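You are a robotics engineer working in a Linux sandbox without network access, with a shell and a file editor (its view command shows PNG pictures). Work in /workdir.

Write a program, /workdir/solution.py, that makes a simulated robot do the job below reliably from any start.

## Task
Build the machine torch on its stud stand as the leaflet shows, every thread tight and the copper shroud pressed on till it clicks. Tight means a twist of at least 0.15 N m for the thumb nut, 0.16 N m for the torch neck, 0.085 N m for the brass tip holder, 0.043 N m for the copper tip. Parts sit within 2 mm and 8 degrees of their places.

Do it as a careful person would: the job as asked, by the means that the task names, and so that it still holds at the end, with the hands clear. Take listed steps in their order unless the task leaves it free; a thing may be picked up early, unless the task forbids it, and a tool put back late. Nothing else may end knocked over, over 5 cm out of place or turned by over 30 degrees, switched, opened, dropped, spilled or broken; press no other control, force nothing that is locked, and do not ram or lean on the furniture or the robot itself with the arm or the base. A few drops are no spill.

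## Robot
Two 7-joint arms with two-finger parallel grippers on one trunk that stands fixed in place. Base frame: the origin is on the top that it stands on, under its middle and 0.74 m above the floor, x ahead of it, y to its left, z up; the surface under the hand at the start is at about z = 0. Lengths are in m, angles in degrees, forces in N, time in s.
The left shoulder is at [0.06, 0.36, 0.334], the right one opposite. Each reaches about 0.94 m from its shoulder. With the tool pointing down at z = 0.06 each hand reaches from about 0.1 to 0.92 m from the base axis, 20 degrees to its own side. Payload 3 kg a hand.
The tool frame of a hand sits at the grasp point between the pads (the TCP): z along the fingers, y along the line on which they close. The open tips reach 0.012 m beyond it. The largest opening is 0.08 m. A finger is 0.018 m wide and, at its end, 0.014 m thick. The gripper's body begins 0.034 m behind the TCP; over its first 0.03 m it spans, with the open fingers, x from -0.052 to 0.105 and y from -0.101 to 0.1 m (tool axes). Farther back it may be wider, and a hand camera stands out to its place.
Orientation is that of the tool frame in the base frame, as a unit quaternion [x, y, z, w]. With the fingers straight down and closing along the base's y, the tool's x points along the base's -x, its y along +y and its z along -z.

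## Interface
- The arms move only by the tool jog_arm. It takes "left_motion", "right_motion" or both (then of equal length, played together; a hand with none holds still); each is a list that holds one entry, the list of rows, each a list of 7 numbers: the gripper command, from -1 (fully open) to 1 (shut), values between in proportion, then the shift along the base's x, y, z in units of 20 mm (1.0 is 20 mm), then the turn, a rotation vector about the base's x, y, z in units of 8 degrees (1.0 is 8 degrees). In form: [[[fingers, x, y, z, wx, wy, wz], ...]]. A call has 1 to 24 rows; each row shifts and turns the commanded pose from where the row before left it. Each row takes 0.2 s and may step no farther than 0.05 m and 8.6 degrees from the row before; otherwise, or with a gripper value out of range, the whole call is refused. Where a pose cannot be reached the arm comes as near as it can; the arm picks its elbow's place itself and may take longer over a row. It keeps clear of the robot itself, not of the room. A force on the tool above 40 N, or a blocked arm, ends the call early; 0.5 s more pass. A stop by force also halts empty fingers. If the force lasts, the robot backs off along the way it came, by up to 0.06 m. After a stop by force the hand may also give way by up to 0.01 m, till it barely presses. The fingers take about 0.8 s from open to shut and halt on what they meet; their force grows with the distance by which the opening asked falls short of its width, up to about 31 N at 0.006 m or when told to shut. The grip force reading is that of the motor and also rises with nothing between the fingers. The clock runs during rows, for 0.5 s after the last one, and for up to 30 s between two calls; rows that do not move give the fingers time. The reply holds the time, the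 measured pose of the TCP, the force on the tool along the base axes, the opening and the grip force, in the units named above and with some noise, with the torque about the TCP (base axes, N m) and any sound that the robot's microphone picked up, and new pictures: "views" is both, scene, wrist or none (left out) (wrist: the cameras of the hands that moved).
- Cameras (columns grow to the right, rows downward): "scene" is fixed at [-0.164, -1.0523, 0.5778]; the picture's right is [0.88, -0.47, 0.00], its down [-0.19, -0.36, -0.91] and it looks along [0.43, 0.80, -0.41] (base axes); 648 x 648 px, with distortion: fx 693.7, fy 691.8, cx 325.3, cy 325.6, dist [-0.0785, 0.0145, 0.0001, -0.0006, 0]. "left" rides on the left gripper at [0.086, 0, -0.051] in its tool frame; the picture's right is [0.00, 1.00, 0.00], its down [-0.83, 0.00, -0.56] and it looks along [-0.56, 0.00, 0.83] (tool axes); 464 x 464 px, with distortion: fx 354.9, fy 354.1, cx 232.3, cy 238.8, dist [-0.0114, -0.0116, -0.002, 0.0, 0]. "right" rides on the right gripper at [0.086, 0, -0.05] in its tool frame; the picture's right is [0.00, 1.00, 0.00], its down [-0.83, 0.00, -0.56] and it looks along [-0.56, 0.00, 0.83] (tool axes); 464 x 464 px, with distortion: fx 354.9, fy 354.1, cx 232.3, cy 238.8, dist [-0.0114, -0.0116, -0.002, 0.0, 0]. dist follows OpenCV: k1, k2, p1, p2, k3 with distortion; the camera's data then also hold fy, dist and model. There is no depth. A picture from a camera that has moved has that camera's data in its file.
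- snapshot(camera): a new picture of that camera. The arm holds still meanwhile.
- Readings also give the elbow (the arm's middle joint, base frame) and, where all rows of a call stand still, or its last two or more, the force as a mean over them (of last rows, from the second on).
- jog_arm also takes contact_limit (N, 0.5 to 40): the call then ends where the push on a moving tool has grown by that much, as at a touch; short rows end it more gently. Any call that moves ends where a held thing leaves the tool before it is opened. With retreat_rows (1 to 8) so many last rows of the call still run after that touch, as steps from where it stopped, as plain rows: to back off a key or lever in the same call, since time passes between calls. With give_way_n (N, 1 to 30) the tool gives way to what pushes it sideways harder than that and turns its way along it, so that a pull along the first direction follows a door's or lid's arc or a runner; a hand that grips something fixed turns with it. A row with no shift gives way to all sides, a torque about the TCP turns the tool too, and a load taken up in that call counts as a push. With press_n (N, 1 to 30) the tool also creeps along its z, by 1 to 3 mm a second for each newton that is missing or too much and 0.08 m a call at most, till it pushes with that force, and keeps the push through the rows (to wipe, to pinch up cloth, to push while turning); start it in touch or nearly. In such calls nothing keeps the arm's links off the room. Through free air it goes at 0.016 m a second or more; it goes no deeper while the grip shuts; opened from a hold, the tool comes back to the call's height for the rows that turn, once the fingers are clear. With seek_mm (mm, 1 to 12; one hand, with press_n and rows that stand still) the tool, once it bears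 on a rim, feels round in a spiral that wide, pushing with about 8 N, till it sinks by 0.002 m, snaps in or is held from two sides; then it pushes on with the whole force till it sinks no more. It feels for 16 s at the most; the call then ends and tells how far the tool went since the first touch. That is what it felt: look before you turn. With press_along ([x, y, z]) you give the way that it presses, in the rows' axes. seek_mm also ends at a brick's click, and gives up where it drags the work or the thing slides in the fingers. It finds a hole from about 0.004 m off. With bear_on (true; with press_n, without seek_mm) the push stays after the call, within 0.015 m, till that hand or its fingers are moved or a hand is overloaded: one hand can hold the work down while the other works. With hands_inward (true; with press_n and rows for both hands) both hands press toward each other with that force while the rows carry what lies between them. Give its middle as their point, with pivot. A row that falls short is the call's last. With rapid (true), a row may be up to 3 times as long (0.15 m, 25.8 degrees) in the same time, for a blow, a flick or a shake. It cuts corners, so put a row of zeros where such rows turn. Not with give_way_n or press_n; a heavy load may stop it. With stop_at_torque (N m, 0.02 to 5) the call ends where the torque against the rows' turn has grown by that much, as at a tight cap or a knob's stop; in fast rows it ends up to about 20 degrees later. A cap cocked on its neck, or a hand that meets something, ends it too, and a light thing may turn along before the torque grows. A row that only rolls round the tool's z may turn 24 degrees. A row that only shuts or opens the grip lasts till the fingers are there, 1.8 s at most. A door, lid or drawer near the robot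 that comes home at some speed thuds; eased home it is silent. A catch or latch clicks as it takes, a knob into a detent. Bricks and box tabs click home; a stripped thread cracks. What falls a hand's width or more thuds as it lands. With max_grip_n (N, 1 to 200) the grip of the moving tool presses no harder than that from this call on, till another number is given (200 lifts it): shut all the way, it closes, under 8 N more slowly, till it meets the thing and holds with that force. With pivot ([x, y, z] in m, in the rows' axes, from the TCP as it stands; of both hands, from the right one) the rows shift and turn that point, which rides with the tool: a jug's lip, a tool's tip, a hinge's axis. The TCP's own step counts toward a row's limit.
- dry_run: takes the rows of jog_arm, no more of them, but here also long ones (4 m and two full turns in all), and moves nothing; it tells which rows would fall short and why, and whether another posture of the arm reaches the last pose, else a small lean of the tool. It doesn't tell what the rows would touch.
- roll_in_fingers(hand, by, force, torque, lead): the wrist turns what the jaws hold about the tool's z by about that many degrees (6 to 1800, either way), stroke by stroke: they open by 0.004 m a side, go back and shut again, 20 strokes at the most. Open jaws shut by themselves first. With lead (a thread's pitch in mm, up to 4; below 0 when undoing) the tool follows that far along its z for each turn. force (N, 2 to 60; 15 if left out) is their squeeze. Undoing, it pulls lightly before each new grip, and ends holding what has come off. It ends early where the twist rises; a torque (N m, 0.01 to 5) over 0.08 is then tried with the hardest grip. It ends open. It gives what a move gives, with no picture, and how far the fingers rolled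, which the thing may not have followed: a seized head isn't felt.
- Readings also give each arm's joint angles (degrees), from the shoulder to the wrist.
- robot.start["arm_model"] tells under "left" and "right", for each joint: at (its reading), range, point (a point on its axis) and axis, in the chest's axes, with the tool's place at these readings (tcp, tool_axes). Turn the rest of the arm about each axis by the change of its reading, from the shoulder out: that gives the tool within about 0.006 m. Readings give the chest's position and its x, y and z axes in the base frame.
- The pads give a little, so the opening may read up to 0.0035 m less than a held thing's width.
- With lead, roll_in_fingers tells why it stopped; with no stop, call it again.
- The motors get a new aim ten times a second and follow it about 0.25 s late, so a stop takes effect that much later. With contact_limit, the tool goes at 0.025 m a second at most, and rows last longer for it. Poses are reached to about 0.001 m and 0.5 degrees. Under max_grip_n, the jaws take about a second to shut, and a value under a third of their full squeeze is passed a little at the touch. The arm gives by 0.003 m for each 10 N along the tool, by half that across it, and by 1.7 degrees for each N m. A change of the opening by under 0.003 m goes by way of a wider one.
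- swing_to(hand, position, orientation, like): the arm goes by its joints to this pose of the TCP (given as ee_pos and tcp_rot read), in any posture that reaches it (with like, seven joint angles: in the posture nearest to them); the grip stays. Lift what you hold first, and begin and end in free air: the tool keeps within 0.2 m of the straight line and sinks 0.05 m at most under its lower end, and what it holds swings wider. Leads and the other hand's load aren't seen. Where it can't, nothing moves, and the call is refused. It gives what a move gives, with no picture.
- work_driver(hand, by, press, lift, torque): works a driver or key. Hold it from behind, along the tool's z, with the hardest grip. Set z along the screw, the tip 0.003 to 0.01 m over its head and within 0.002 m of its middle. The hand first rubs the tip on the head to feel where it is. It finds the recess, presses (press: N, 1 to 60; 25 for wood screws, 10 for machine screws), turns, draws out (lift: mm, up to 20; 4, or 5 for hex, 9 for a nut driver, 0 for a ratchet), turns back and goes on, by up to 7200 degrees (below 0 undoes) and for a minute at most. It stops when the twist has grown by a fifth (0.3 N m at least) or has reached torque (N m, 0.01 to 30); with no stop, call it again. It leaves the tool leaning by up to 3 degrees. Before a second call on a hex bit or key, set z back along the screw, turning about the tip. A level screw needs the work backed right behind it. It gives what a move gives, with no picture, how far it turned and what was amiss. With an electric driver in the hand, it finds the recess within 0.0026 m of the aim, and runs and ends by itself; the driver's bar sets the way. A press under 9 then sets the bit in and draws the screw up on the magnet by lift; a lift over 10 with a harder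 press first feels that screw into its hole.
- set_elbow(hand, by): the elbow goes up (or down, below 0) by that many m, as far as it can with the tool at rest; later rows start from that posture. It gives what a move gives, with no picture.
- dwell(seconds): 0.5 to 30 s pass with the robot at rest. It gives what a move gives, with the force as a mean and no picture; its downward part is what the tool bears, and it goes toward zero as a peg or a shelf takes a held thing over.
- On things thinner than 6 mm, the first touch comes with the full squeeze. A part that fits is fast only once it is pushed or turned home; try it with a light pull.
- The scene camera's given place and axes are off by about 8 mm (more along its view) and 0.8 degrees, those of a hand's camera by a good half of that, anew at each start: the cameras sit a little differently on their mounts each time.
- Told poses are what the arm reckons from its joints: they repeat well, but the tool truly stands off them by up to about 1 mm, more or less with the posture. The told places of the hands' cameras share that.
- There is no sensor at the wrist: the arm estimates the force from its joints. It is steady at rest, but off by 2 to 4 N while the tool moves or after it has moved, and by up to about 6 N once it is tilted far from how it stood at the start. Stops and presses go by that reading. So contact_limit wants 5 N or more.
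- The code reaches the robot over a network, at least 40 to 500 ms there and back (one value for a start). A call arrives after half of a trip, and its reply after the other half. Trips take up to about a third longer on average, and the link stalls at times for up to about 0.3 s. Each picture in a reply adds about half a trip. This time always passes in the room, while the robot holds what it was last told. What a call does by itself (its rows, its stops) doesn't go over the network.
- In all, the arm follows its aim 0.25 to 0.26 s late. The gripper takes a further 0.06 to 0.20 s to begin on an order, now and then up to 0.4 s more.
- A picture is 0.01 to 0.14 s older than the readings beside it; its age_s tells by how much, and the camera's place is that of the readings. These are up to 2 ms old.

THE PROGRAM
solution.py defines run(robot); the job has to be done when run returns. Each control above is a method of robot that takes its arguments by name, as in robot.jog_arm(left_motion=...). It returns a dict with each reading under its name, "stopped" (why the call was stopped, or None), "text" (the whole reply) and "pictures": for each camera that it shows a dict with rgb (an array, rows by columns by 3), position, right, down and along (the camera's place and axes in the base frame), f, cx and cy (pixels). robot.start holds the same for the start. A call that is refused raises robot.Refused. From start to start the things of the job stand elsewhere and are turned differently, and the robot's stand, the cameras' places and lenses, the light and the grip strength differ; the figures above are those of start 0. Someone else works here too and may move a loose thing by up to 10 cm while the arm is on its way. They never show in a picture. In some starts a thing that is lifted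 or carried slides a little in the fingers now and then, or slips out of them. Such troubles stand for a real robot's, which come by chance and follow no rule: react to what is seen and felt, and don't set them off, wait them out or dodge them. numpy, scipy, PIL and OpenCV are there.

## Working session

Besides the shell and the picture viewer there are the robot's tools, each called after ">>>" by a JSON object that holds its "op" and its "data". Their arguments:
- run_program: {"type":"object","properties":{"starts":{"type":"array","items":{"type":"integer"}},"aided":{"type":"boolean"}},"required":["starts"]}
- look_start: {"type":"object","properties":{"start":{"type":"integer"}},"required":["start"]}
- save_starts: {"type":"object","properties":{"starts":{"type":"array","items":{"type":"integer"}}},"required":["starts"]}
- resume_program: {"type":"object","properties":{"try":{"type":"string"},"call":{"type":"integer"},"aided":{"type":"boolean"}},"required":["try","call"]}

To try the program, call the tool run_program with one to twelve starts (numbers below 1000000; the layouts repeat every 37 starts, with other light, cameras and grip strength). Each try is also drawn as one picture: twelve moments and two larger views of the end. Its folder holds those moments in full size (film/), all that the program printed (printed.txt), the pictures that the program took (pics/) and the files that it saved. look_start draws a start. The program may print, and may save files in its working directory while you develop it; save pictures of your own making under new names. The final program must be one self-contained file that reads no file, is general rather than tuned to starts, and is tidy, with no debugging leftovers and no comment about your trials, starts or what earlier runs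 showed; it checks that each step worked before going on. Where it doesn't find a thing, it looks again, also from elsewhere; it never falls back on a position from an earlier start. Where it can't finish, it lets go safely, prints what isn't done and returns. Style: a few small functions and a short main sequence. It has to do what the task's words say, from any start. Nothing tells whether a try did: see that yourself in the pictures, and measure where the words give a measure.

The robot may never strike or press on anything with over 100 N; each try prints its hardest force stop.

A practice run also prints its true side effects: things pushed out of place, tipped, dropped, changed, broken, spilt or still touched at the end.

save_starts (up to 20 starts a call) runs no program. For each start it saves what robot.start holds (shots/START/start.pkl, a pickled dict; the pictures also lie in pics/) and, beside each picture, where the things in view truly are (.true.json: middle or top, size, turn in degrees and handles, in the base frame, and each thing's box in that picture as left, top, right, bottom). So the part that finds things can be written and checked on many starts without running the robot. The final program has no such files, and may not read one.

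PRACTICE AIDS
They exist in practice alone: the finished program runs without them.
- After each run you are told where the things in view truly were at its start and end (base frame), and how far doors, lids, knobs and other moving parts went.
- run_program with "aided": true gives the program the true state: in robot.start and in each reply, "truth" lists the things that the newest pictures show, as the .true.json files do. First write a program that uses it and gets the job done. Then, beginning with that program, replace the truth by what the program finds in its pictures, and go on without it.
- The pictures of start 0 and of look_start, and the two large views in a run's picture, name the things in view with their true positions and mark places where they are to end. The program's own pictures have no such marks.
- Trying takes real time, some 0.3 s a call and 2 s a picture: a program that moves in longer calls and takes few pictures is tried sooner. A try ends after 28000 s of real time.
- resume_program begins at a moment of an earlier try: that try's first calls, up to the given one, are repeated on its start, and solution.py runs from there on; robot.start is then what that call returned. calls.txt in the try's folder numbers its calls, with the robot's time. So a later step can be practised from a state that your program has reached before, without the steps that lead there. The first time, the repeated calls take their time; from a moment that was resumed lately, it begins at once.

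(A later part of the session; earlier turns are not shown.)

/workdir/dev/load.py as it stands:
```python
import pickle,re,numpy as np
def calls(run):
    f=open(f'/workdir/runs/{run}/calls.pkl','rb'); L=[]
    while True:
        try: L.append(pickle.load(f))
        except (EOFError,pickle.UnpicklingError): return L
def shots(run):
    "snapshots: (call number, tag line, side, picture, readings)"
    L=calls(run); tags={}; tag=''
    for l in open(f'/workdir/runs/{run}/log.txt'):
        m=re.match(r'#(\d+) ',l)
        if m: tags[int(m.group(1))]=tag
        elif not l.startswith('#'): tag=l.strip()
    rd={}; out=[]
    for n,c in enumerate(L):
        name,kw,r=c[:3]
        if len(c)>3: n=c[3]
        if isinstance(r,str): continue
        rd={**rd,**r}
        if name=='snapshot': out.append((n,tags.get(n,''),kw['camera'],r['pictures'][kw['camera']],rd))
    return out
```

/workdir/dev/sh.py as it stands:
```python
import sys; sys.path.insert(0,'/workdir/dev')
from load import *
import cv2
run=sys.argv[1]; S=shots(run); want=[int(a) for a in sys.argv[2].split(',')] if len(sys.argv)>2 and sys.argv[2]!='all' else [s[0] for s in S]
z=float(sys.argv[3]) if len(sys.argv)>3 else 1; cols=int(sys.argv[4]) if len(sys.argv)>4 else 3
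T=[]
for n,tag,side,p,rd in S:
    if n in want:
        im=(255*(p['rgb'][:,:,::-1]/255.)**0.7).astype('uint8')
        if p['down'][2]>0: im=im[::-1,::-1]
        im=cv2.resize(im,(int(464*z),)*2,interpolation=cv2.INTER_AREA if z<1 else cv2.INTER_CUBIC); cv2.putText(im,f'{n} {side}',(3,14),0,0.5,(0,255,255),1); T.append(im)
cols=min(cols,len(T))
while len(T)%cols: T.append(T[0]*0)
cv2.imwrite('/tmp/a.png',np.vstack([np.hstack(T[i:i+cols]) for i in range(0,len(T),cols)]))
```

```bash
cd /workdir; cat src/c_vision.py
```

```text
# ------------------------------------------------------------------ pictures

EDGE = 0.012   # the change of tone over a pixel that counts as half an edge
DETAIL = 1.5e-4
BLUR = 0.4 * MM
QUARTER = np.array([[0, 1], [-1, 0]], np.float32)


def sample(image, xy, how=cv2.INTER_LINEAR, border=cv2.BORDER_REPLICATE):
    """The image's values at the points (any leading shape)."""
    flat = np.asarray(xy, np.float32).reshape(-1, 2)
    places = np.resize(flat, (math.ceil(max(len(flat), 1) / 200), 200, 2))
    values = cv2.remap(image, places, None, how, borderMode=border)
    return values.reshape(-1, *image.shape[2:])[:len(flat)].reshape(*xy.shape[:-1], *image.shape[2:])


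def pixels(image, xy):
    return sample(image, xy, cv2.INTER_NEAREST, cv2.BORDER_CONSTANT)


def hidden(P, eye, things):
    """Which of the points lie behind the things."""
    way, covered = unit(eye - P), np.zeros(len(P), bool)
    for thing in things:
        ahead = np.maximum(((thing.middle - P) * way).sum(1), 0)
        size = thing.shape.size
        if (np.linalg.norm(P + ahead[:, None] * way - thing.middle, axis=1) < size).any():
            ahead = np.maximum(ahead - size, 1.5 * MM)
            for _ in range(10):
                distance = thing.distance(P + ahead[:, None] * way)
                covered |= distance < -0.2 * MM
                ahead += np.maximum(distance + 0.5 * MM, 1.5 * MM)
    return covered


class View:
    """A picture of a hand's camera, with the camera's corrected pose."""

    def __init__(self, picture, arm):
        self.arm, self.rgb = arm, picture["rgb"]
        self.told = frame(picture["position"], picture["along"], picture["right"])
        self.T = self.told @ arm.mount
        self.focal, self.centre = (picture["f"], picture["fy"]), (picture["cx"], picture["cy"])
        self.dist = [float(k) for k in picture["dist"]]
        self.size = self.rgb.shape[0]
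        self.carried = arm.carried
        self.robot = np.full(self.rgb.shape[:2], 9999, np.uint16)   # how many mm away the robot's own body is

    @property
    def eye(self):
        return self.T[:3, 3]

    @cached_property
    def tones(self):
        """Lightness, red against green, and yellow against blue."""
        rgb = cv2.GaussianBlur(self.rgb.astype(np.float32) / np.float32(self.arm.white), (0, 0), 0.7)
        r, g, b = cv2.split(np.sqrt(rgb + np.float32(0.05)))
        return cv2.merge([(r + g + b) / 3, 1.2 * (r - g), 1.2 * ((r + g) / 2 - b)])

    @cached_property
    def colours(self):
        """For each pixel, the bits of the colours that it may be."""
        light, a, b = cv2.split(cv2.GaussianBlur(self.tones, (0, 0), 0.7))
        image = cv2.merge([np.degrees(np.arctan2(b, a)), np.hypot(a, b) / light, light])
        bits = sum(cv2.inRange(image, *(tuple(map(float, end)) for end in COLOURS[name])) & BIT[name] for name in COLOURS)
        return np.where(self.robot < 9999, bits & (255 - GREYS), bits)

    @cached_property
    def detail(self):
        """From 0 to 1, how much the lightness changes in every direction near each pixel."""
        least = cv2.cornerMinEigenVal(self.tones[..., 0], 9, 3)
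        return least / (least + np.float32(DETAIL))

    def unexplained(self, things):
        """The colours that are left when those of the known things are taken out."""
        bits = self.colours.copy()
        for thing in things:
            for solid in thing.shape.solids:
                xy = self.project(apply(thing.T, solid.corners)).round().astype(np.int32)
                low, high = np.clip([xy.min(0) - 3, xy.max(0) + 4], 0, self.size)
                if (high > low).all():
                    hull, part = cv2.convexHull(xy - low), bits[low[1]:high[1], low[0]:high[0]]
                    gone = 255 if thing.kind == "leaflet" else KIN.get(solid.colour, GREYS)
                    mask = cv2.fillConvexPoly(np.zeros_like(part), hull, gone)
                    part &= ~cv2.polylines(mask, [hull], True, gone | GREYS, 4)
        return bits

    def project(self, P):
        T = inv(self.T).astype(P.dtype)
        x, y, z = np.moveaxis(P @ T[:3, :3].T + T[:3, 3], -1, 0)
        x, y = (np.clip(v / np.maximum(z, 1e-3), -1.3, 1.3) for v in (x, y))
        k1, k2, p1, p2, _ = self.dist
        rr = x * x + y * y
        stretch = 1 + rr * (k1 + rr * k2) + 2 * (p2 * x + p1 * y)
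        return np.stack([(x * stretch + rr * p2) * self.focal[0] + self.centre[0],
                         (y * stretch + rr * p1) * self.focal[1] + self.centre[1]], -1)

    def rays(self, xy):
        """The rays through the pixels, in the camera's frame."""
        K = np.array([[self.focal[0], 0, self.centre[0]], [0, self.focal[1], self.centre[1]], [0, 0, 1]])
        flat = cv2.undistortPoints(np.asarray(xy, float).reshape(-1, 1, 2), K, np.array(self.dist))[:, 0]
        return np.column_stack([flat, np.ones(len(flat))])

    def depth(self, P):
        return np.maximum((P - self.eye) @ self.T[:3, 2], 0.01)

    def shows(self, P, xy=None):
        """Which of the points are in the picture and not behind the robot."""
        xy = self.project(P) if xy is None else xy
        inside = np.abs(xy - self.size / 2) < self.size / 2 - 4
        return inside[..., 0] & inside[..., 1] & (pixels(self.robot, xy) * MM > self.depth(P))

    def outline(self, thing, others=()):
        """The thing's edge points in sight (in the room, in the picture), their normals, and its faces in sight."""
        edges, tangents, skin, colours = thing.shape.seen_from(apply(inv(thing.T), self.eye))
        P = apply(thing.T, np.vstack([edges, skin]))
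        xy = self.project(P)
        covers = [*others, *(load for load in self.carried if load.kind != thing.kind)]
        shown = self.shows(P, xy) & ~hidden(P, self.eye, covers)
        a, b = np.flatnonzero(shown[:len(edges)]), shown[len(edges):]
        along = unit(self.project(P[a] + 1e-4 * tangents[a] @ thing.T[:3, :3].T) - xy[a])
        return P[a], xy[a], along @ QUARTER, xy[len(edges):][b], colours[b], shown.mean()

    def find_edges(self, xy, normals, width):
        """For each point, the offset along its normal to the likeliest edge, and how clear that edge is (0 to 1)."""
        offsets = np.arange(-width - 1, width + 1.01, 0.5)
        line = xy[:, None] + offsets[:, None] * normals[:, None]
        profiles = [sample(self.tones, line + k * (normals @ QUARTER)[:, None]) for k in (-1, 0, 1)]
        profile = sum(profiles) / 3
        slope = np.linalg.norm(profile[:, 2:] - profile[:, :-2], axis=2)
        left, middle, right = slope[:, :-2], slope[:, 1:-1], slope[:, 2:]
        power = np.maximum(middle ** 2 - 0.5 * ((profiles[2] - profiles[0])[:, 2:-2] ** 2).sum(2), 0)   # a crossing edge has none
        offsets = offsets[2:-2]
        merit = power ** 0.25 * (middle >= left) * (middle >= right) * np.exp(-0.7 * (offsets / width) ** 2)
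        best = np.arange(len(xy)), merit.argmax(1)
        l, m, r = left[best], middle[best], right[best]
        between = np.clip(0.25 * (l - r) / np.minimum(l - 2 * m + r, -1e-9), -0.3, 0.3)
        return offsets[best[1]] + between, (merit[best] > 0) * power[best] / (power[best] + EDGE ** 2)

    def edge_share(self, xy, normals, tolerance):
        """Which share of an outline lies on edges, in the direction in which it does so least."""
        offsets, clear = self.find_edges(xy, normals, round(3.4 * tolerance) / 2)
        found = normals.T @ (normals * (clear * np.exp(-(offsets / tolerance) ** 2))[:, None])
        return np.linalg.eigvals(inv(normals.T @ normals + 0.01 * np.eye(2)) @ found).real.min()


# ------------------------------------------------------------------ finding things in pictures

FREE = (20, 20, 20, 20, 20, 20)        # how far a guess may be off: mm along x, y, z and degrees about them
LEVEL = (20, 20, 0.3, 0.001, 0.001, 20)
FAINT, LIKELY, SURE = 0.14, 0.2, 0.28  # the least ratings of a thing that is kept in sight, found, and checked off
TRUST = 0.5                            # the trust in a thing that was seen or felt there just now


def leeway(thing, spread, about=None):
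    """A matrix whose columns are the shifts and turns that the spread allows, along and about the axes of a pose."""
    about = pose(thing.middle) if about is None else about
    columns = np.kron(np.eye(2), about[:3, :3])
    columns[:3, 3:] = np.cross(about[:3, :3].T, thing.middle - about[:3, 3]).T
    return columns * np.array(spread) * np.repeat([MM, np.pi / 180], 3)


def fit(thing, views, spread=FREE, others=(), about=None, first=None):
    """The thing moved so that its edges lie on those in the views, beginning with its middle at first."""
    columns, centre, size = leeway(thing, spread, about), pose(thing.shape.middle), thing.shape.size
    prior, start = inv(columns).T @ inv(columns), thing.T @ centre
    T = start if first is None else first
    for width in (14, 9, 6, 6, 4, 3, 2, 2, 1.5)[0 if size > 0.09 else 2 if size > 0.04 else 4:]:
        H, g = prior, prior @ np.r_[start[:3, 3] - T[:3, 3], np.radians(turn_of(start[:3, :3] @ T[:3, :3].T))]
        for view in views:
            P, xy, normals = view.outline(Thing(thing.kind, T @ inv(centre)), others)[:3]
            if len(P) < 5:
                continue
            offsets, clear = view.find_edges(xy, normals, width)
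            push = np.column_stack([((view.project(P + 1e-4 * e) - xy) * normals).sum(1) * 1e4 for e in np.eye(3)])
            swell = (push * (P - T[:3, 3])).sum(1) * BLUR / size   # an outline may seem a little too large or too small
            J = np.column_stack([push, np.cross(P - T[:3, 3], push), offsets, swell])
            sums = J.T @ (J * (clear / (1 + (offsets / (0.35 * width)) ** 2))[:, None])
            sums -= np.outer(sums[7], sums[7]) / (sums[7, 7] + 1)
            H, g = H + sums[:6, :6], g + sums[:6, 6]
        T = nudged(T, np.linalg.solve(H, g))
    return Thing(thing.kind, T @ inv(centre))


def rate(thing, views, others=(), trust=0.0):
    """How well the views bear the thing out, from 0 to 1, by its edges and, the less it is trusted, by its colours."""
    sums, weight = np.zeros(3), 0
    for view in views:
        _, xy, normals, faces, bits, share = view.outline(thing, others)
        if len(xy) > 4 and len(faces) > 2:
            play = (0.4 * MM + 0.008 * thing.shape.size) * view.focal[0] / view.depth(thing.middle)
            edge = view.edge_share(xy, normals, max(1.2, play))
            halo = view.project(apply(thing.T, thing.shape.halo(apply(inv(thing.T), view.eye))))
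            left = view.unexplained(others)
            colour = 0.35 * (pixels(view.colours, faces) & bits > 0) + 0.65 * (pixels(left, faces) & bits > 0)
            sums += share * np.array([edge, trust + (1 - trust) * colour.mean(), np.mean(pixels(left, halo) & thing.shape.hues > 0)])
            weight += share
    return merit(*sums / max(weight, 0.01)) * min(1, weight / np.clip(0.6 * len(views), 0.6, 1.4))


def clash(thing, others):
    """Which share of the thing would lie in the table or in another thing."""
    inside = apply(thing.T, thing.shape.skin - 2.5 * MM * thing.shape.normals)
    return max([np.mean(inside[:, 2] < 0)] + [other.shape.is_solid(apply(inv(other.T), inside)).mean() for other in others])


def merit(edge, colour, spill):
    return edge * np.minimum(1, colour / 0.8) ** 0.7 * (1 - spill) ** 1.5


def glance(shape, T, sights, blur):
    """A quick, rough rating of many poses of the shape's middle."""
    sums = weight = 0
    for view, colours in sights:
        toward = np.einsum("nij,ni->nj", T[:, :3, :3], view.eye - T[:, :3, 3])
        used, index = np.unique((toward @ OUTLOOKS.T).argmax(1), return_inverse=True)
        points, bits = (np.array(part)[index] for part in zip(*map(shape.outlook, used)))
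        P = apply(T.astype(np.float32), points)
        xy = view.project(P)
        shown = view.shows(P[:, :48], xy[:, :48])
        along = xy[:, 48:96] - xy[:, :48]
        width = max(1.2, float(blur * view.focal[0] / view.depth(T[0, :3, 3])))
        normals = along @ QUARTER * (width / (np.hypot(along[..., :1], along[..., 1:]) + 1e-6))
        step = sample(view.tones, xy[:, :48] + normals) - sample(view.tones, xy[:, :48] - normals)
        step = np.einsum("nij,nij->ni", step, step)
        seen = pixels(colours, xy[:, 96:])
        sums = sums + np.array([(shown * step / (step + (EDGE * (2.25 + 0.75 * width)) ** 2)).mean(1),
                                (seen[:, :32] & bits > 0).mean(1), (seen[:, 32:] & shape.hues > 0).mean(1)])
        weight = weight + shown.mean(1)
    return merit(*np.minimum(1, sums / np.maximum(weight, min(len(sights), 1.6))))


def track(thing, views, spread, others, about=None):
    """The thing found again, and rated, where it may have moved by about the spread."""
    rng, best, columns = np.random.default_rng(0), thing.T @ pose(thing.shape.middle), leeway(thing, spread, about)

    def odds(middles):
        return np.exp(-0.05 * ((middles - thing.middle) ** 2).sum(-1) / np.linalg.norm(columns[:3], 2) ** 2)

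    sights = [(view, view.unexplained(others)) for view in views]
    for scale in (1.5, 0.6, 0.25):
        steps = scale * rng.normal(0, 1, (200, 6)) @ columns.T * (np.arange(200) > 0)[:, None]
        T = pose(best[:3, 3] + steps[:, :3], Rotation.from_rotvec(steps[:, 3:]).as_matrix() @ best[:3, :3])
        best = T[(glance(thing.shape, T, sights, 0.3 * scale * max(spread[:3]) * MM) * odds(T[:, :3, 3])).argmax()]
    stride = min(max(spread[:3]), 1.6) * MM * unit(columns[:3, np.argmax(spread[:3])])
    firsts = [None, best] + [shifted(thing.T @ pose(thing.shape.middle), k * stride) for k in (-2, -1, 1, 2)]
    options = [fit(thing, views, spread, others, about, first) for first in firsts]
    for option in options:
        option.score = rate(option, views, others, TRUST)
    return max(options, key=lambda option: option.score * odds(option.middle) * (1.1 if option is options[0] else 1))


def in_sight(thing, view, others):
    """Whether the view bears the thing out, as far as it can show it."""
    return rate(thing, [view], others, TRUST) >= FAINT * min(1, view.outline(thing, others)[-1] / 0.6)


def spots(shape, sights, places):
    """Of the places, those where two or more views show a patch of the shape's colours, the best first."""
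    bits = np.bitwise_or.reduce(shape.colours[shape.colours != BIT["white"]])
    small_and_grey = not shape.hues and shape.round
    total, count = np.zeros((2, len(places)))
    for view, colours in sights:
        xy = view.project(places)
        shown = view.shows(places, xy)
        if shown.any():
            mask = (colours & GREYS > 0) * view.detail if small_and_grey else (colours & bits > 0).astype(np.float32)
            size = 1 + round(0.8 * shape.width * view.focal[0] / np.median(view.depth(places[shown])))
            patch = cv2.blur(mask, (size, size)) - 0.8 * cv2.blur(mask, (4 * size, 4 * size))
            total[shown] += np.sqrt(sample(patch, xy[shown]).clip(0))
            count += shown
    evidence = (total / (count + 0.2)) ** 2 * (count > 1)
    least = max(0.03, 0.2 * evidence.max(initial=0))
    while evidence.max(initial=0) > least:
        spot = places[evidence.argmax()]
        evidence[np.linalg.norm((places - spot) * [1, 1, 0.4], axis=1) < max(min(1.7 * shape.radius, 0.06), 0.7 * shape.height)] = 0
        yield spot


def lowering(shape, spot, things):
    """A function that lowers poses of the shape's middle onto the table or the level things near the spot."""
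    cells = (np.arange(100) - 50) * 2 * MM
    floor, heights = grid(spot[1] + cells, spot[0] + cells, [0])[:, [1, 0, 2]], np.zeros(100 * 100, np.float32)
    for thing in things:
        if thing.axis[2] > 0.99 and thing.distance(spot[None], 0.1)[0] < 0.08:
            local = apply(inv(thing.T), floor) * [1, 1, 0]
            for solid in thing.shape.solids:
                over = solid.distance(local + (solid.z0 + solid.z1) / 2 * UP) < -1.5 * MM
                heights[over] = np.maximum(heights[over], thing.T[2, 3] + solid.z1)
    feet = (shape.edges[::1 + len(shape.edges) // 60] - shape.middle) * [1, 1, shape.height / np.ptp(shape.edges[:, 2])]

    def lower(T):
        P = apply(T, feet)
        under = pixels(heights.reshape(100, 100), (P[..., :2] - spot[:2]) / (2 * MM) + 50)
        return shifted(T, (under - P[..., 2]).max(1)[:, None] * UP)
    return lower


def attitudes(kind):
    """The ways in which a thing of that kind may rest, and which of them are level."""
    if kind in FIXTURES:
        tilts = [(0, 0, yaw) for yaw in range(0, 360, 12)]
    elif kind in PLATES:
        tilts = [(tilt, way, yaw) for tilt, way in ((0, 0), (20, 0), (20, 90), (20, 180), (20, 270)) for yaw in range(0, 180, 15)]
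    else:
        ends = (0,) if kind in TWO_ENDED else (0, 180)
        tilts = [(end, 0, yaw) for end in ends for yaw in range(0, 60, 60 if SHAPES[kind].round else 20)]
        tilts += [(tilt, 90, yaw) for tilt in (90, 72, 108)[:3 if kind in LONG_PARTS else 1] for yaw in range(0, 180 * len(ends), 15)]
        tilts += [(abs(end - tilt), 0, yaw + tilt) for end in ends for tilt in (30, 60) for yaw in range(0, 360, 60)]
    tilt, way, yaw = np.array(tilts, float).T
    return turn(UP, yaw + way) @ turn(Y, tilt) @ turn(UP, -way), tilt % 90 == 0


def climb(kind, spot, sights, others):
    """The few likeliest resting poses of the middle near the spot: the best of a grid, bettered by ever smaller steps."""
    shape, rng = SHAPES[kind], np.random.default_rng(0)
    lower = lowering(shape, spot, [] if kind in FIXTURES else others)
    R, level = attitudes(kind)
    shift = 0.11 * shape.width
    offsets = grid(np.arange(-2, 3), np.arange(-2, 3), [0]) * 1.4 * shift + np.linspace(-0.4, 0.4, 25)[rng.permutation(25), None] * (
        R[:, None, :, 2] * max(0, shape.height - shape.width) + R[:, None, :, 0] * (2 * shape.radius - shape.width) * (kind in PLATES))
    T = pose(spot + offsets, R[:, None])
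    for keep in (20, 16, 12, 9, 7, 5, 4, 4):
        T = lower(T.reshape(-1, 4, 4)).reshape(T.shape)
        ratings = glance(shape, T.reshape(-1, 4, 4), sights, 0.6 * shift).reshape(T.shape[:2])
        order = np.argsort(-ratings.max(1) * np.where(level, 1, 0.9))[:keep]
        best, level = T[order, ratings.argmax(1)[order]], level[order]
        steps = rng.normal(0, 1, (len(best), 16, 6)) * shift * np.repeat([1, 1.5 / shape.size], 3) * (np.arange(16) > 0)[:, None]
        steps[level, :, 3:5] = 0
        R = Rotation.from_rotvec(steps[..., 3:].reshape(-1, 3)).as_matrix().reshape(-1, 16, 3, 3)
        T = pose(best[:, None, :3, 3] + steps[..., :3], R @ best[:, None, :3, :3])
        shift = max(0.66 * shift, 0.3 * MM)
    return best


def levelled(thing):
    """The thing turned about its middle till it stands or lies level."""
    tilt, middle = angle(thing.axis, UP), pose(thing.shape.middle)
    slant = unit(np.cross(UP, thing.axis)) * math.radians(90 * round(tilt / 90) - tilt)
    return Thing(thing.kind, nudged(thing.T @ middle, np.r_[0, 0, 0, slant]) @ inv(middle))


def grounded(thing):
    """The thing's pose, put right on the table if it was measured as about there."""
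    bottom = min(thing.box[0][2], thing.at(0)[2], thing.at(thing.shape.height)[2])
    return shifted(thing.T, -bottom * UP) if bottom < 4 * MM else thing.T


def refit(thing, views, others):
    """The thing fitted to the views and rated: level, unless it clearly fits better at a slant."""
    options = []
    alone = thing.kind == "die spring" and all(other.distance(thing.middle[None])[0] > thing.shape.size for other in others)
    if alone or angle(thing.axis, levelled(thing).axis) < 15:
        options.append((fit(levelled(thing), views, LEVEL), 1.4 if thing.kind in FIXTURES else 1))
    if thing.kind not in FIXTURES:
        options.append((fit(thing, views), 0.6 if alone else 0.9))
    for option, odds in options:
        option.score = rate(option, views, others) * odds * max(0, 1 - 4 * clash(option, others))
    return max((option for option, _ in options), key=lambda option: option.score)


def settle_on(kind, middles, views, others):
    """The best thing that comes of these poses of its middle, or of turning the best of them about."""
    shape = SHAPES[kind]
    distinct = [T for i, T in enumerate(middles) if not any(
        np.linalg.norm(T[:3, 3] - U[:3, 3]) < 2 * MM and angle(T[:3, 2], U[:3, 2]) < 10
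        and (shape.round or angle(T[:3, 0], U[:3, 0]) < 5) for U in middles[:i])]
    things = [refit(Thing(kind, T @ pose(-shape.middle)), views, others) for T in distinct[:4]]
    flips = [turn(UP, a) for a in (90, 180, 270)] if kind in FIXTURES else [turn(X, 180)] * (kind not in PLATES + TWO_ENDED)
    for _ in range(2 if kind in FIXTURES else 1):
        best = max(things, key=lambda thing: thing.score)
        things += [refit(Thing(kind, best.T @ pose(shape.middle, R) @ pose(-shape.middle)), views, others) for R in flips]
    return max(things, key=lambda thing: thing.score)


def right_way_round(thing, views, others, doubt=1.0):
    """The thing, or a thumb nut turned end for end about its knurl if that fits better, above all by its hole."""
    def support(option, view):
        seen = track(option, [view], (1, 1, 1, 1, 1, 0.01), others)
        P, xy, normals = view.outline(seen, others)[:3]
        mouth = np.linalg.norm(apply(inv(seen.T), P)[:, :2], axis=1) < 4 * MM
        facing = min(0.3, abs(unit(view.eye - seen.middle) @ seen.axis))
        return seen.score + (facing * view.edge_share(xy[mouth], normals[mouth], 1.6) if mouth.sum() > 5 else 0)

    if thing.kind != "thumb nut":
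        return thing
    knurl = thing.shape.solids[1]
    reverse = replace(thing, T=thing.T @ pose((knurl.z0 + knurl.z1) * UP, turn(X, 180)))
    note('   ends', [round(sum(support(option, view) for view in views), 2) for option in (thing, reverse)])
    return reverse if sum(support(reverse, view) - doubt * support(thing, view) for view in views) > 0 else thing


def nearest_views(views, point):
    return sorted((view for view in views if view.shows(point[None])[0]), key=lambda view: np.linalg.norm(view.eye - point))[:4]


def candidates(kind, views, known, tries):
    """Things of that kind that the views may show besides the known ones."""
    shape, sights = SHAPES[kind], {view: view.unexplained(known) for view in views}
    step = max(3 * MM, shape.width / 8)
    heights = [0.01] if kind in FIXTURES else np.arange(0.006, max(shape.height / 2, shape.width / 2) + 0.02, 0.01)
    eyes = np.array([view.eye for view in views])
    places = grid(np.arange(0.06, 0.62, step), np.arange(eyes[:, 1].min() - 0.2, eyes[:, 1].max() + 0.2, step), heights)
    places = places.astype(np.float32)
    for spot in islice(spots(shape, sights.items(), places), tries):
        close = nearest_views(views, spot)
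        near = [thing for thing in known if thing.distance(spot[None], 0.2)[0] < 0.1 + shape.radius]
        yield settle_on(kind, climb(kind, spot, [(view, sights[view]) for view in close], near), close, near)


def lacking(kind, known):
    return COUNTS.get(kind, 1) - sum(thing.kind == kind for thing in known)


def add_fixtures(views, known):
    """Adds to the known things the stand and the boards, where they are missing and the views show them."""
    for kind in (kind for kind in FIXTURES if lacking(kind, known)):
        best = Thing(kind, pose())
        for thing in candidates(kind, views, known, 10):
            best = max(best, thing, key=lambda option: option.score)
            if best.score > 0.5:
                break
        if best.score > SURE:
            known.append(best)


def take_stock(views, known, mistaken=()):
    """Adds to the known things those missing parts that the views show. Where kinds compete, the best fit wins."""
    def worth(thing):
        return thing.score / (1 + 0.5 * any(m.kind == thing.kind and apart(m.T, thing.T)[0] < 0.015 for m in mistaken))

    for group in (PLATES, LONG_PARTS, SMALL_PARTS, PARTS):
        found = [thing for kind in group if lacking(kind, known)
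                 for thing in candidates(kind, views, known, lacking(kind, known) + 2 + 2 * (not SHAPES[kind].hues))]
        while found := [thing for thing in found if lacking(thing.kind, known) and worth(thing) > LIKELY]:
            known.append(max(found, key=worth))
            found.remove(known[-1])
            for i, thing in enumerate(found):
                if known[-1].distance(thing.middle[None], 0.2)[0] < thing.shape.size + 0.02:
                    found[i] = refit(thing, nearest_views(views, thing.middle), known)
```

```bash
cd /workdir; python3 dev/sh.py 032_start158 663,665,667,671,673,675 1 3
```

```text
(no output)
```

View /tmp/a.png

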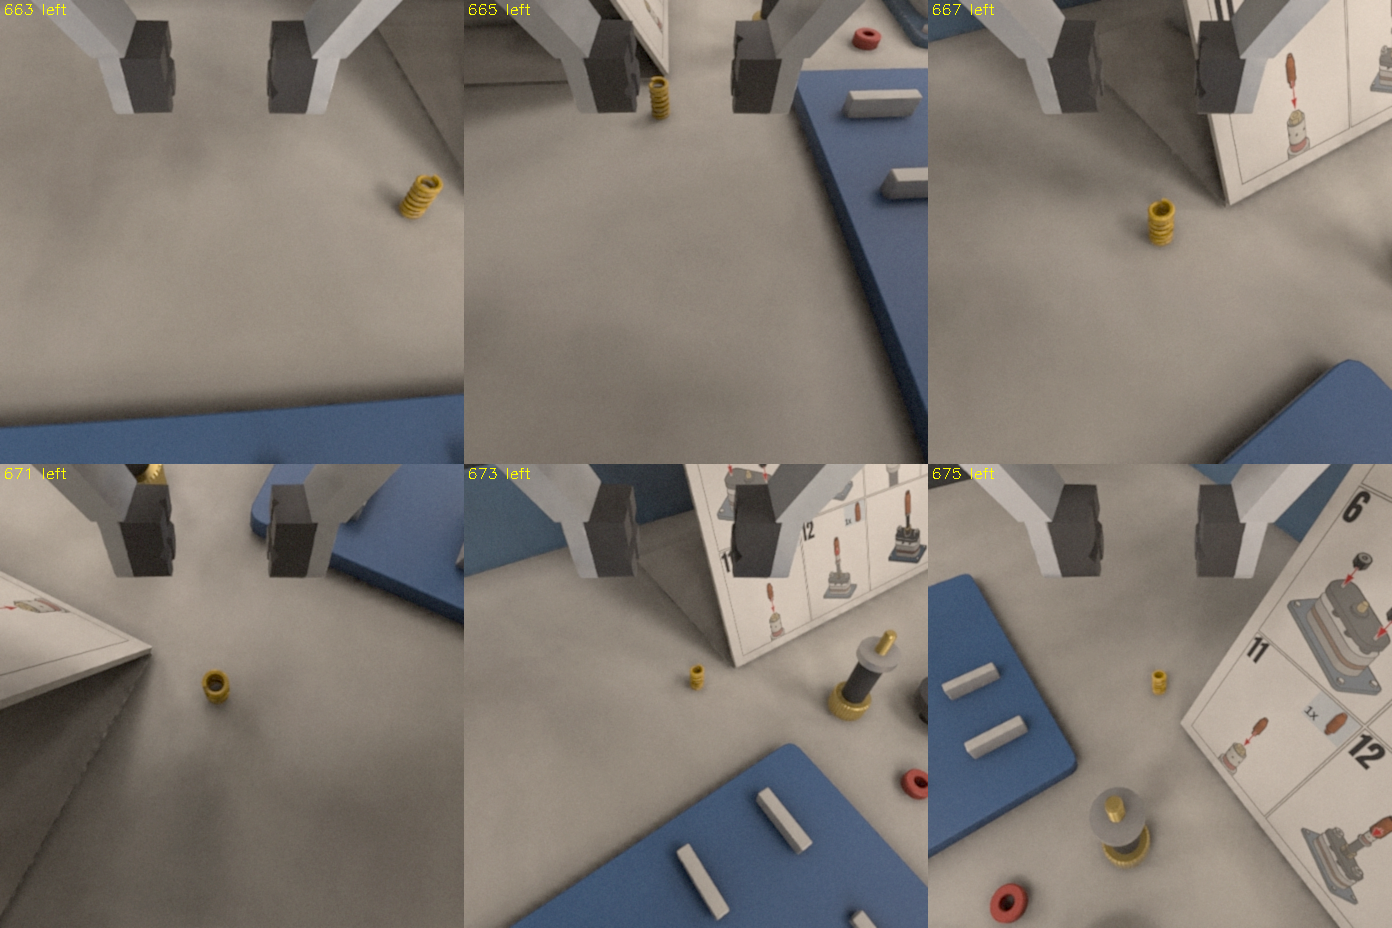

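```bash
cd /workdir; sed -n 1,254p src/b_shapes.py
```

```text
# ------------------------------------------------------------------ shapes

COLOURS = {   # least and greatest hue (degrees), saturation and lightness, with the table top as white
    "blue": ((-135, 0.15, 0.4), (-105, 9, 9)), "red": ((10, 0.28, 0.4), (38, 9, 9)),
    "copper": ((36, 0.12, 0.4), (60, 0.6, 9)), "brass": ((62, 0.1, 0.4), (92, 0.48, 9)),
    "yellow": ((62, 0.3, 0.4), (88, 9, 9)), "steel": ((-140, 0.017, 0.62), (-80, 0.2, 9)),
    "white": ((-180, 0, 0.72), (180, 0.12, 9)), "black": ((-180, 0, 0), (180, 0.13, 0.68))}
BIT = {colour: 1 << i for i, colour in enumerate(COLOURS)}
GREYS = BIT["steel"] | BIT["white"] | BIT["black"]
KIN = {"blue": BIT["blue"], "red": BIT["red"] | BIT["copper"] | GREYS, "copper": BIT["copper"] | BIT["red"] | GREYS,
       "brass": BIT["brass"] | BIT["yellow"] | GREYS, "yellow": BIT["brass"] | BIT["yellow"] | GREYS}
OUTLOOKS = np.array([[math.cos(2.39996 * i) * math.sqrt(1 - z * z), math.sin(2.39996 * i) * math.sqrt(1 - z * z), z]
                     for i, z in enumerate(np.linspace(-1, 1, 150))])   # directions spread over the sphere


@dataclass(frozen=True)
class Solid:
    """A prism or cone along z. Its outline is a rounded rectangle (a circle where a = b = 0) or a hexagon."""
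    colour: str
    z0: float
    z1: float
    r0: float
    r1: float
    a: float = 0.0
    b: float = 0.0
    x: float = 0.0
    y: float = 0.0
    hexagon: bool = False

    def distance(self, P):
        u, v = np.abs(P[..., 0] - self.x), np.abs(P[..., 1] - self.y)
        if self.hexagon:
            across = np.maximum(v, 0.5 * v + 0.866 * u)
        else:
            across = np.hypot(np.maximum(u - self.a, 0), np.maximum(v - self.b, 0))
        t = np.clip((P[..., 2] - self.z0) / (self.z1 - self.z0), 0, 1)
        side = across - self.r0 - t * (self.r1 - self.r0)
        end = np.maximum(self.z0 - P[..., 2], P[..., 2] - self.z1)
        return np.hypot(np.maximum(side, 0), np.maximum(end, 0)) + np.minimum(np.maximum(side, end), 0)

    def outermost(self, normals, z):
        """The points of the side, at heights z, that lie farthest along the level normals."""
        r = self.r0 + (z - self.z0) / (self.z1 - self.z0) * (self.r1 - self.r0)
        if self.hexagon:
            corner = np.round(np.arctan2(normals[:, 1], normals[:, 0]) / (np.pi / 3)) * np.pi / 3
            normals = np.column_stack([np.cos(corner), np.sin(corner)]) / 0.866
        xy = normals * np.reshape(r, (-1, 1)) + np.sign(normals) * [self.a, self.b] + [self.x, self.y]
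        return np.column_stack([xy, np.broadcast_to(z, len(xy))])

    def outline(self, z, step):
        """Evenly spaced points round the side at height z, and the tangents there."""
        turns = (np.arange(181) + 0.5) * np.pi / 90
        corners = self.outermost(np.column_stack([np.cos(turns), np.sin(turns)]), z)
        along = np.r_[0, np.cumsum(np.linalg.norm(np.diff(corners, axis=0), axis=1) + 1e-12)]
        count = max(10, round(along[-1] / step))
        s = (np.arange(count) + 0.5) / count * along[-1]
        here, ahead = (np.column_stack([np.interp(s + d, along, c) for c in corners.T]) for d in (0, 1e-5))
        return here, unit(ahead - here)

    @cached_property
    def corners(self):
        return np.vstack([self.outline(z, (self.a + self.b + self.r0) / 5)[0] for z in (self.z0, self.z1)])

    def flanks(self, eye, step):
        """Points and tangents of the two lines along which the side turns away from the eye."""
        z = self.z0 + (self.z1 - self.z0) * np.linspace(0, 1, 2 * max(1, round((self.z1 - self.z0) / step)) + 1)[1::2]
        turns = (np.arange(180) + 0.5) * np.pi / 90
        normals = np.column_stack([np.cos(turns), np.sin(turns)])
        slope = (self.r0 - self.r1) / (self.z1 - self.z0)
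        to_eye = eye - self.outermost(normals, self.z0)
        facing = (to_eye[:, :2] * normals).sum(1) + slope * to_eye[:, 2] > 0
        rims = normals[facing != np.roll(facing, 1)]
        ends = [self.outermost(rims, height) for height in (self.z0, self.z1)]
        return self.outermost(np.repeat(rims, len(z), 0), np.tile(z, len(rims))), np.repeat(unit(ends[1] - ends[0]), len(z), 0)


def rod(colour, z0, z1, d0, d1=None, x=0, y=0, hexagon=False):
    return Solid(colour, *(v * MM for v in (z0, z1, d0 / 2, (d1 or d0) / 2, 0, 0, x, y)), hexagon)


def slab(colour, z0, z1, length, width, r, x=0, y=0):
    return Solid(colour, *(v * MM for v in (z0, z1, r, r, length / 2 - r, width / 2 - r, x, y)))


def hole(z, d, x=0, y=0):
    """The mouth of a hole in a level face."""
    return rod("black", z, z + 1, d, x=x, y=y)


class Shape:
    """Solids and hole mouths, with sample points on their edges and faces."""

    def __init__(self, solids, holes=()):
        self.solids, self.holes = solids, holes
        self.height = max(s.z1 for s in solids) + min(s.z0 for s in solids)
        self.radius = max(math.hypot(abs(s.x) + s.a, abs(s.y) + s.b) + max(s.r0, s.r1) for s in solids)
        self.width = 2 * max(min(s.a, s.b) + s.r0 for s in solids)
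        self.round = all(s.a == s.x == s.y == 0 and not s.hexagon for s in solids)
        self.middle, self.size = self.height / 2 * UP, math.hypot(self.radius, self.height / 2)
        self.corners = np.vstack([s.corners for s in solids])
        self.step = max(2 * MM, self.radius / 20, self.height / 28)
        levels = [(s, z, r) for s in solids for z, r in ((s.z0, s.r0), (s.z1, s.r1))]
        keys = [(s.x, s.y, s.a, s.colour, z, r) for s, z, r in levels]
        lines = [s.outline(z, self.step) for (s, z, _), key in zip(levels, keys) if keys.count(key) == 1]
        lines += [h.outline(h.z0, min(self.step, 1.6 * MM)) for h in holes]
        self.edges, self.tangents = (np.vstack(part) for part in zip(*lines))
        faces = [(self.face_points(s), s.colour) for s in solids]
        self.skin = np.vstack([points for points, _ in faces])
        self.colours = np.array([BIT[colour] for points, colour in faces for _ in points], np.uint8)
        self.normals = unit(np.column_stack([self.distance(self.skin + e) - self.distance(self.skin - e) for e in 1e-4 * np.eye(3)]))
        self.hues = int(np.bitwise_or.reduce(self.colours)) & ~GREYS

    def face_points(self, s):
        step = 1.6 * self.step
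        heights = np.linspace(s.z0, s.z1, 2 * max(1, round((s.z1 - s.z0) / step)) + 1)[1::2]
        points = [s.outline(z, step)[0] for z in heights]
        for z, r in ((s.z0, s.r0), (s.z1, s.r1)):
            for inset in np.arange(1.3 * MM, min(r + s.b, r + s.a), step):
                inner = max(r - inset, 0.5 * MM)
                less = inset - (r - inner)
                points.append(replace(s, r0=inner, r1=inner, a=max(s.a - less, 0), b=max(s.b - less, 0)).outline(z, step)[0])
        points = np.vstack(points)
        covers = [other for other in self.solids if other is not s] + [replace(h, z0=h.z0 - MM) for h in self.holes]
        return points[np.all([c.distance(points) > 0.5 * MM for c in covers] + [np.ones(len(points))], axis=0)]

    def distance(self, P):
        return np.min([s.distance(P) for s in self.solids], axis=0)

    def is_solid(self, P):
        """Which of the points lie in it, and not in line with a hole."""
        return np.all([self.distance(P) < 0] + [np.hypot(P[:, 0] - h.x, P[:, 1] - h.y) > h.r0 for h in self.holes], axis=0)

    def hides(self, points, eye):
        """Which of its own points the shape hides from the eye."""
        depths = np.array([0.8, 2, 4, 6.5, 10, 14, 19, 25, 32, 40, 52])[:, None, None] * MM
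        return (self.distance(points + depths * unit(eye - points)) < -0.12 * MM).any(0)

    def seen_from(self, eye):
        """The edge points with their tangents, and the face points with their colours, that the eye sees."""
        lines = [(self.edges, self.tangents)] + [s.flanks(eye, self.step) for s in self.solids]
        edges, tangents = (np.vstack(part) for part in zip(*lines))
        facing = np.flatnonzero((unit(eye - self.skin) * self.normals).sum(1) > 0.45)
        shown = ~self.hides(np.vstack([edges, self.skin[facing]]), eye)
        a, b = shown[:len(edges)], facing[shown[len(edges):]]
        return edges[a], tangents[a], self.skin[b], self.colours[b]

    def halo(self, eye):
        """Points just outside the outline that the eye sees."""
        outward = turn(eye - self.middle, np.arange(16) * 22.5) @ unit(np.cross(eye - self.middle, [0.3, 0.5, 0.8]))
        return self.edges[(outward @ self.edges.T).argmax(1)] + 3 * MM * outward

    @lru_cache(maxsize=None)
    def outlook(self, index):
        """A few points seen from that direction, about the middle (edges, their ends, faces, halo), and colours."""
        eye = self.middle + 0.4 * OUTLOOKS[index]
        edges, tangents, skin, colours = self.seen_from(eye)
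        a, b = (np.linspace(0, len(points) - 1, count).astype(int) for points, count in ((edges, 48), (skin, 32)))
        points = np.vstack([edges[a], edges[a] + MM * tangents[a], skin[b], self.halo(eye)]) - self.middle
        return points.astype(np.float32), colours[b]


@dataclass(eq=False)
class Thing:
    kind: str
    T: np.ndarray
    score: float = 0.0

    @property
    def shape(self):
        return SHAPES[self.kind]

    @property
    def axis(self):
        return self.T[:3, 2]

    @property
    def middle(self):
        return self.at(self.shape.height / 2)

    def at(self, z, x=0.0, y=0.0):
        return apply(self.T, [x, y, z])

    @property
    def box(self):
        """Its least and greatest x, y and z."""
        corners = apply(self.T, self.shape.corners)
        return corners.min(0), corners.max(0)

    def distance(self, P, within=0.05):
        """How far the points are from it, up to the given bound."""
        result, (low, high) = np.full(P.shape[:-1], within), self.box
        near = np.all([np.abs(P[..., i] - (low[i] + high[i]) / 2) < (high[i] - low[i]) / 2 + within for i in range(3)], axis=0)
        if near.any():
            result[near] = np.minimum(within, self.shape.distance(apply(inv(self.T), P[near])))
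        return result


STUDS = (-48.15, 48.15)
POCKETS = [(x, y) for x in (-19, 19) for y in (-11.55, 11.55)]


def plate(colour, z0, z1):
    return slab(colour, z0, z1, 121.7, 50.1, 20.4)


def stud_holes(z):
    return [hole(z, 6.4, x) for x in STUDS]


def tube(colour, height, outside, bore):
    return Shape([rod(colour, 0, height, outside)], [hole(0, bore), hole(height, bore)])


def board(length, width, pegs, ribs=()):
    return Shape([slab("blue", 0, 11.8, length, width, 7)] + [rod("white", 11.8, 22, d, x=x, y=y) for x, y, d in pegs]
                 + [slab("white", 11.8, top, 8, 41, 0.5, x, y) for x, y, top in ribs])


SHAPES = {   # lengths in mm
    "plate board": board(261, 234, [(x, y, 6) for x in (-100.7, -50.7) for y in (-42.9, 27)],
                         [(x, y, top) for x in (24, 84) for y, top in ((77.5, 25), (-2.7, 19), (-82.8, 19))]),
    "neck board": board(201, 219, [(-69, 74.5, 14), (-9, 74.5, 17), (61, 44.7, 20.5), (-69, -0.5, 7), (-9, -0.5, 7),
                                   (-69, -75.5, 5), (-9, -75.5, 5.5), (61, -55.2, 11.5)]),
    "stand": Shape([slab("blue", 0, 8, 169.2, 79.2, 9), plate("steel", 8, 21.7)]
                   + [rod("steel", 21.7, 84.7, 5.9, x=x) for x in STUDS]
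                   + [rod("steel", 8, 11, 11, x=x, y=y) for x in (-74.3, 74.3) for y in (-29.2, 29.2)]),
    "insulating plate": Shape([plate("copper", 0, 7.8)], stud_holes(0) + stud_holes(7.8)),
    "neck plate": Shape([plate("black", 12, 21.6), rod("black", 21.6, 25.5, 25), rod("brass", 25.5, 37.5, 11.6)]
                        + [rod("black", 0, 12, 14, x=x) for x in STUDS], stud_holes(0) + stud_holes(21.6)),
    "spring housing": Shape([plate("steel", 0, 16)],
                            stud_holes(0) + stud_holes(16) + [hole(16, 12.6, x, y) for x, y in POCKETS]),
    "copper shroud": Shape([rod("copper", 0, 37.9, 27.1), rod("copper", 37.9, 58.1, 27.1, 19.7)],
                           [hole(0, 23), hole(58.1, 14.9)]),
    "torch neck": Shape([rod("brass", 0, 16.5, 28.6), rod("black", 16.5, 61.4, 17.4), rod("steel", 61.4, 67.6, 27.1),
                         rod("brass", 67.6, 83.9, 7.7)], [hole(0, 12.5)]),
    "insulator ring": tube("red", 8.1, 19.7, 8.4),
    "die spring": Shape([rod("yellow", 1.5, 22.5, 11)]),   # only the wire's two ends stand out beyond this
    "copper tip": Shape([rod("copper", 0, 6.7, 5.6), rod("copper", 6.7, 22.1, 9.9), rod("copper", 22.1, 28.9, 9.9, 5.6)]),
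    "brass tip holder": Shape([rod("brass", 0, 24, 12.9, hexagon=True)], [hole(0, 8.2), hole(24, 6)]),
    "thumb nut": Shape([rod("white", 0, 4.8, 13.7), rod("white", 4.8, 14.1, 21.9)], [hole(0, 6.3), hole(14.1, 6.3)]),
    "gas diffuser": tube("white", 19.5, 20.7, 15.2),
    "robot's foot": Shape([slab("white", 0, 22, 196, 196, 8, x=-56), slab("white", 0, 100, 228, 164, 70, x=-40)]),
    "leaflet": Shape([slab("white", 0, 150, 300, 476, 2, y=16)]),   # its print lies a little to the left
    "clutter": Shape([slab("white", 0, 110, 700, 1600, 2)]),
    "leaflet's strip": Shape([slab("white", 0, 290, 300, 1200, 2)]),
}
FIXTURES = ("stand", "neck board", "plate board")
PLATES = ("insulating plate", "neck plate", "spring housing")
LONG_PARTS = ("copper shroud", "torch neck")
SMALL_PARTS = ("insulator ring", "die spring", "copper tip", "brass tip holder", "thumb nut", "gas diffuser")
PARTS = PLATES + LONG_PARTS + SMALL_PARTS
TWO_ENDED = ("insulator ring", "die spring", "gas diffuser")   # these go in either way up
COUNTS = {"die spring": 4, "thumb nut": 2}
```

```bash
cd /workdir; grep -av "^#" runs/032_start166/log.txt | sed -n '/mount brass tip holder/,$p' | grep -av THING | grep -av "refresh.* False" | cut -c1-190 | head -40; grep -a CHECKPOINT runs/032_start166/log.txt | tail -2
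```

```text
CHECKPOINT mount brass tip holder cpu=243 880
   refresh brass tip holder True 0.52 [205.8 193.2  12.7] [0.6 0.4 0.7] 0 <1 0 1 t0/0>
PICK brass tip holder right 0.8 0.0 [ 0.  0. 19.] 0
   home_in 0.74 0.74 [1.6 1.2 0.4] [ 0.  -0.  -0.9] <2 1 0 t0/0>
   home_in 0.73 0.81 [ 2.   0.9 -0.3] [ 0.  -0.  -0.8] <3 1 -0 t0/0>
   check_grip 0.64 0.69 [0.  0.4 0.7] [0.  0.4 0.6] -0.7  <3 1 -1 t0/1>
PUT brass tip holder right [ 64.   8.   0. 130.   0.  42.  94.]
   check_grip 0.67 0.64 [0.  0.6 0.9] [0.  0.6 0.8] -0.9  <3 0 -1 t0/0>
   as seen 2 0.43 [0.7 1.9 2.2] [ 0. -0. -0.]
   check_grip 0.64 0.58 [0.  0.1 0.9] [0.  0.2 0.7] -2.3  <3 -0 -1 t0/0>
   as seen 3 0.54 [0.7 1.7 3.7] [ 0. -0. -0.]
   lower 1.3 of 3.1 [-0.3  0.3]
   as seen 1 0.76 [2.9 0.6 0.6] [ 0. -0. -0.]
   in place 0.08 [-2.1  1.2  7.5] 0.4 <60 16 162 t0/90>
   as seen 2 0.5 [1.2 1.8 2.8] [ 0. -0. -0.]
   in place 0.12 [-3.  -0.7 -0.3] 1.1 <57 15 156 t1/90>
MISHAP the brass tip holder is not in its place
   refresh brass tip holder True 0.46 [233.3 107.5   7.8] [-0.5  0.2  0.5] 90 <1 2 2 t90/90>
ASIDE brass tip holder [0.233 0.108 0.007]
MISHAP the hands have no room for the brass tip holder
   refresh brass tip holder True 0.56 [233.  107.3   7.9] [-0.3 -0.2  1.3] 90 <1 1 2 t90/90>
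ASIDE brass tip holder [0.233 0.107 0.007]
MISHAP the hands have no room for the brass tip holder
   refresh brass tip holder True 0.58 [232.9 107.2   7.4] [-0.1 -0.1  0.3] 90 <1 1 1 t90/90>
ASIDE brass tip holder [0.233 0.107 0.007]
RAKE shove brass tip holder right [-22. -27.   0.] [0.53 0.63 0.57]
   refresh brass tip holder True 0.63 [219.8  90.5   6.3] [ 6.2  6.3 -0.9] 91 <3 2 0 t91/90>
ASIDE brass tip holder [0.22  0.091 0.007]
PICK brass tip holder right 7.7 -80.0 [-11.9   0.   12.7] 16
   home_in 0.51 0.51 [-1.6 -0.4 -0.1] [ 0.   0.7 -0.1] <1 1 1 t90/90>
   home_in 0.66 0.76 [-1.9 -0.2 -1.2] [ 0.1  1.3 -0.3] <1 1 0 t90/90>
   check_grip 0.81 0.85 [-0.   0.4  1.4] [0.  0.4 1.5] 0.7  <-0 1 -1 t90/90>
   refresh brass tip holder True 0.54 [436.9  11.    7.8] [ 0.3 -0.5  0.6] 90 <1 1 2 t90/90>
ASIDE brass tip holder [0.437 0.011 0.007]
MISHAP the hands have no room for the brass tip holder
   refresh brass tip holder True 0.58 [437.   11.1   7.6] [0.1 0.2 0.6] 90 <1 1 2 t90/90>
ASIDE brass tip holder [0.437 0.011 0.007]
MISHAP the hands have no room for the brass tip holder
   refresh brass tip holder True 0.53 [437.   10.6   7.9] [-0.  -0.5  1. ] 90 <1 1 2 t90/90>
ASIDE brass tip holder [0.437 0.011 0.007]
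CHECKPOINT mount insulator ring cpu=235 842
CHECKPOINT mount brass tip holder cpu=243 880
```

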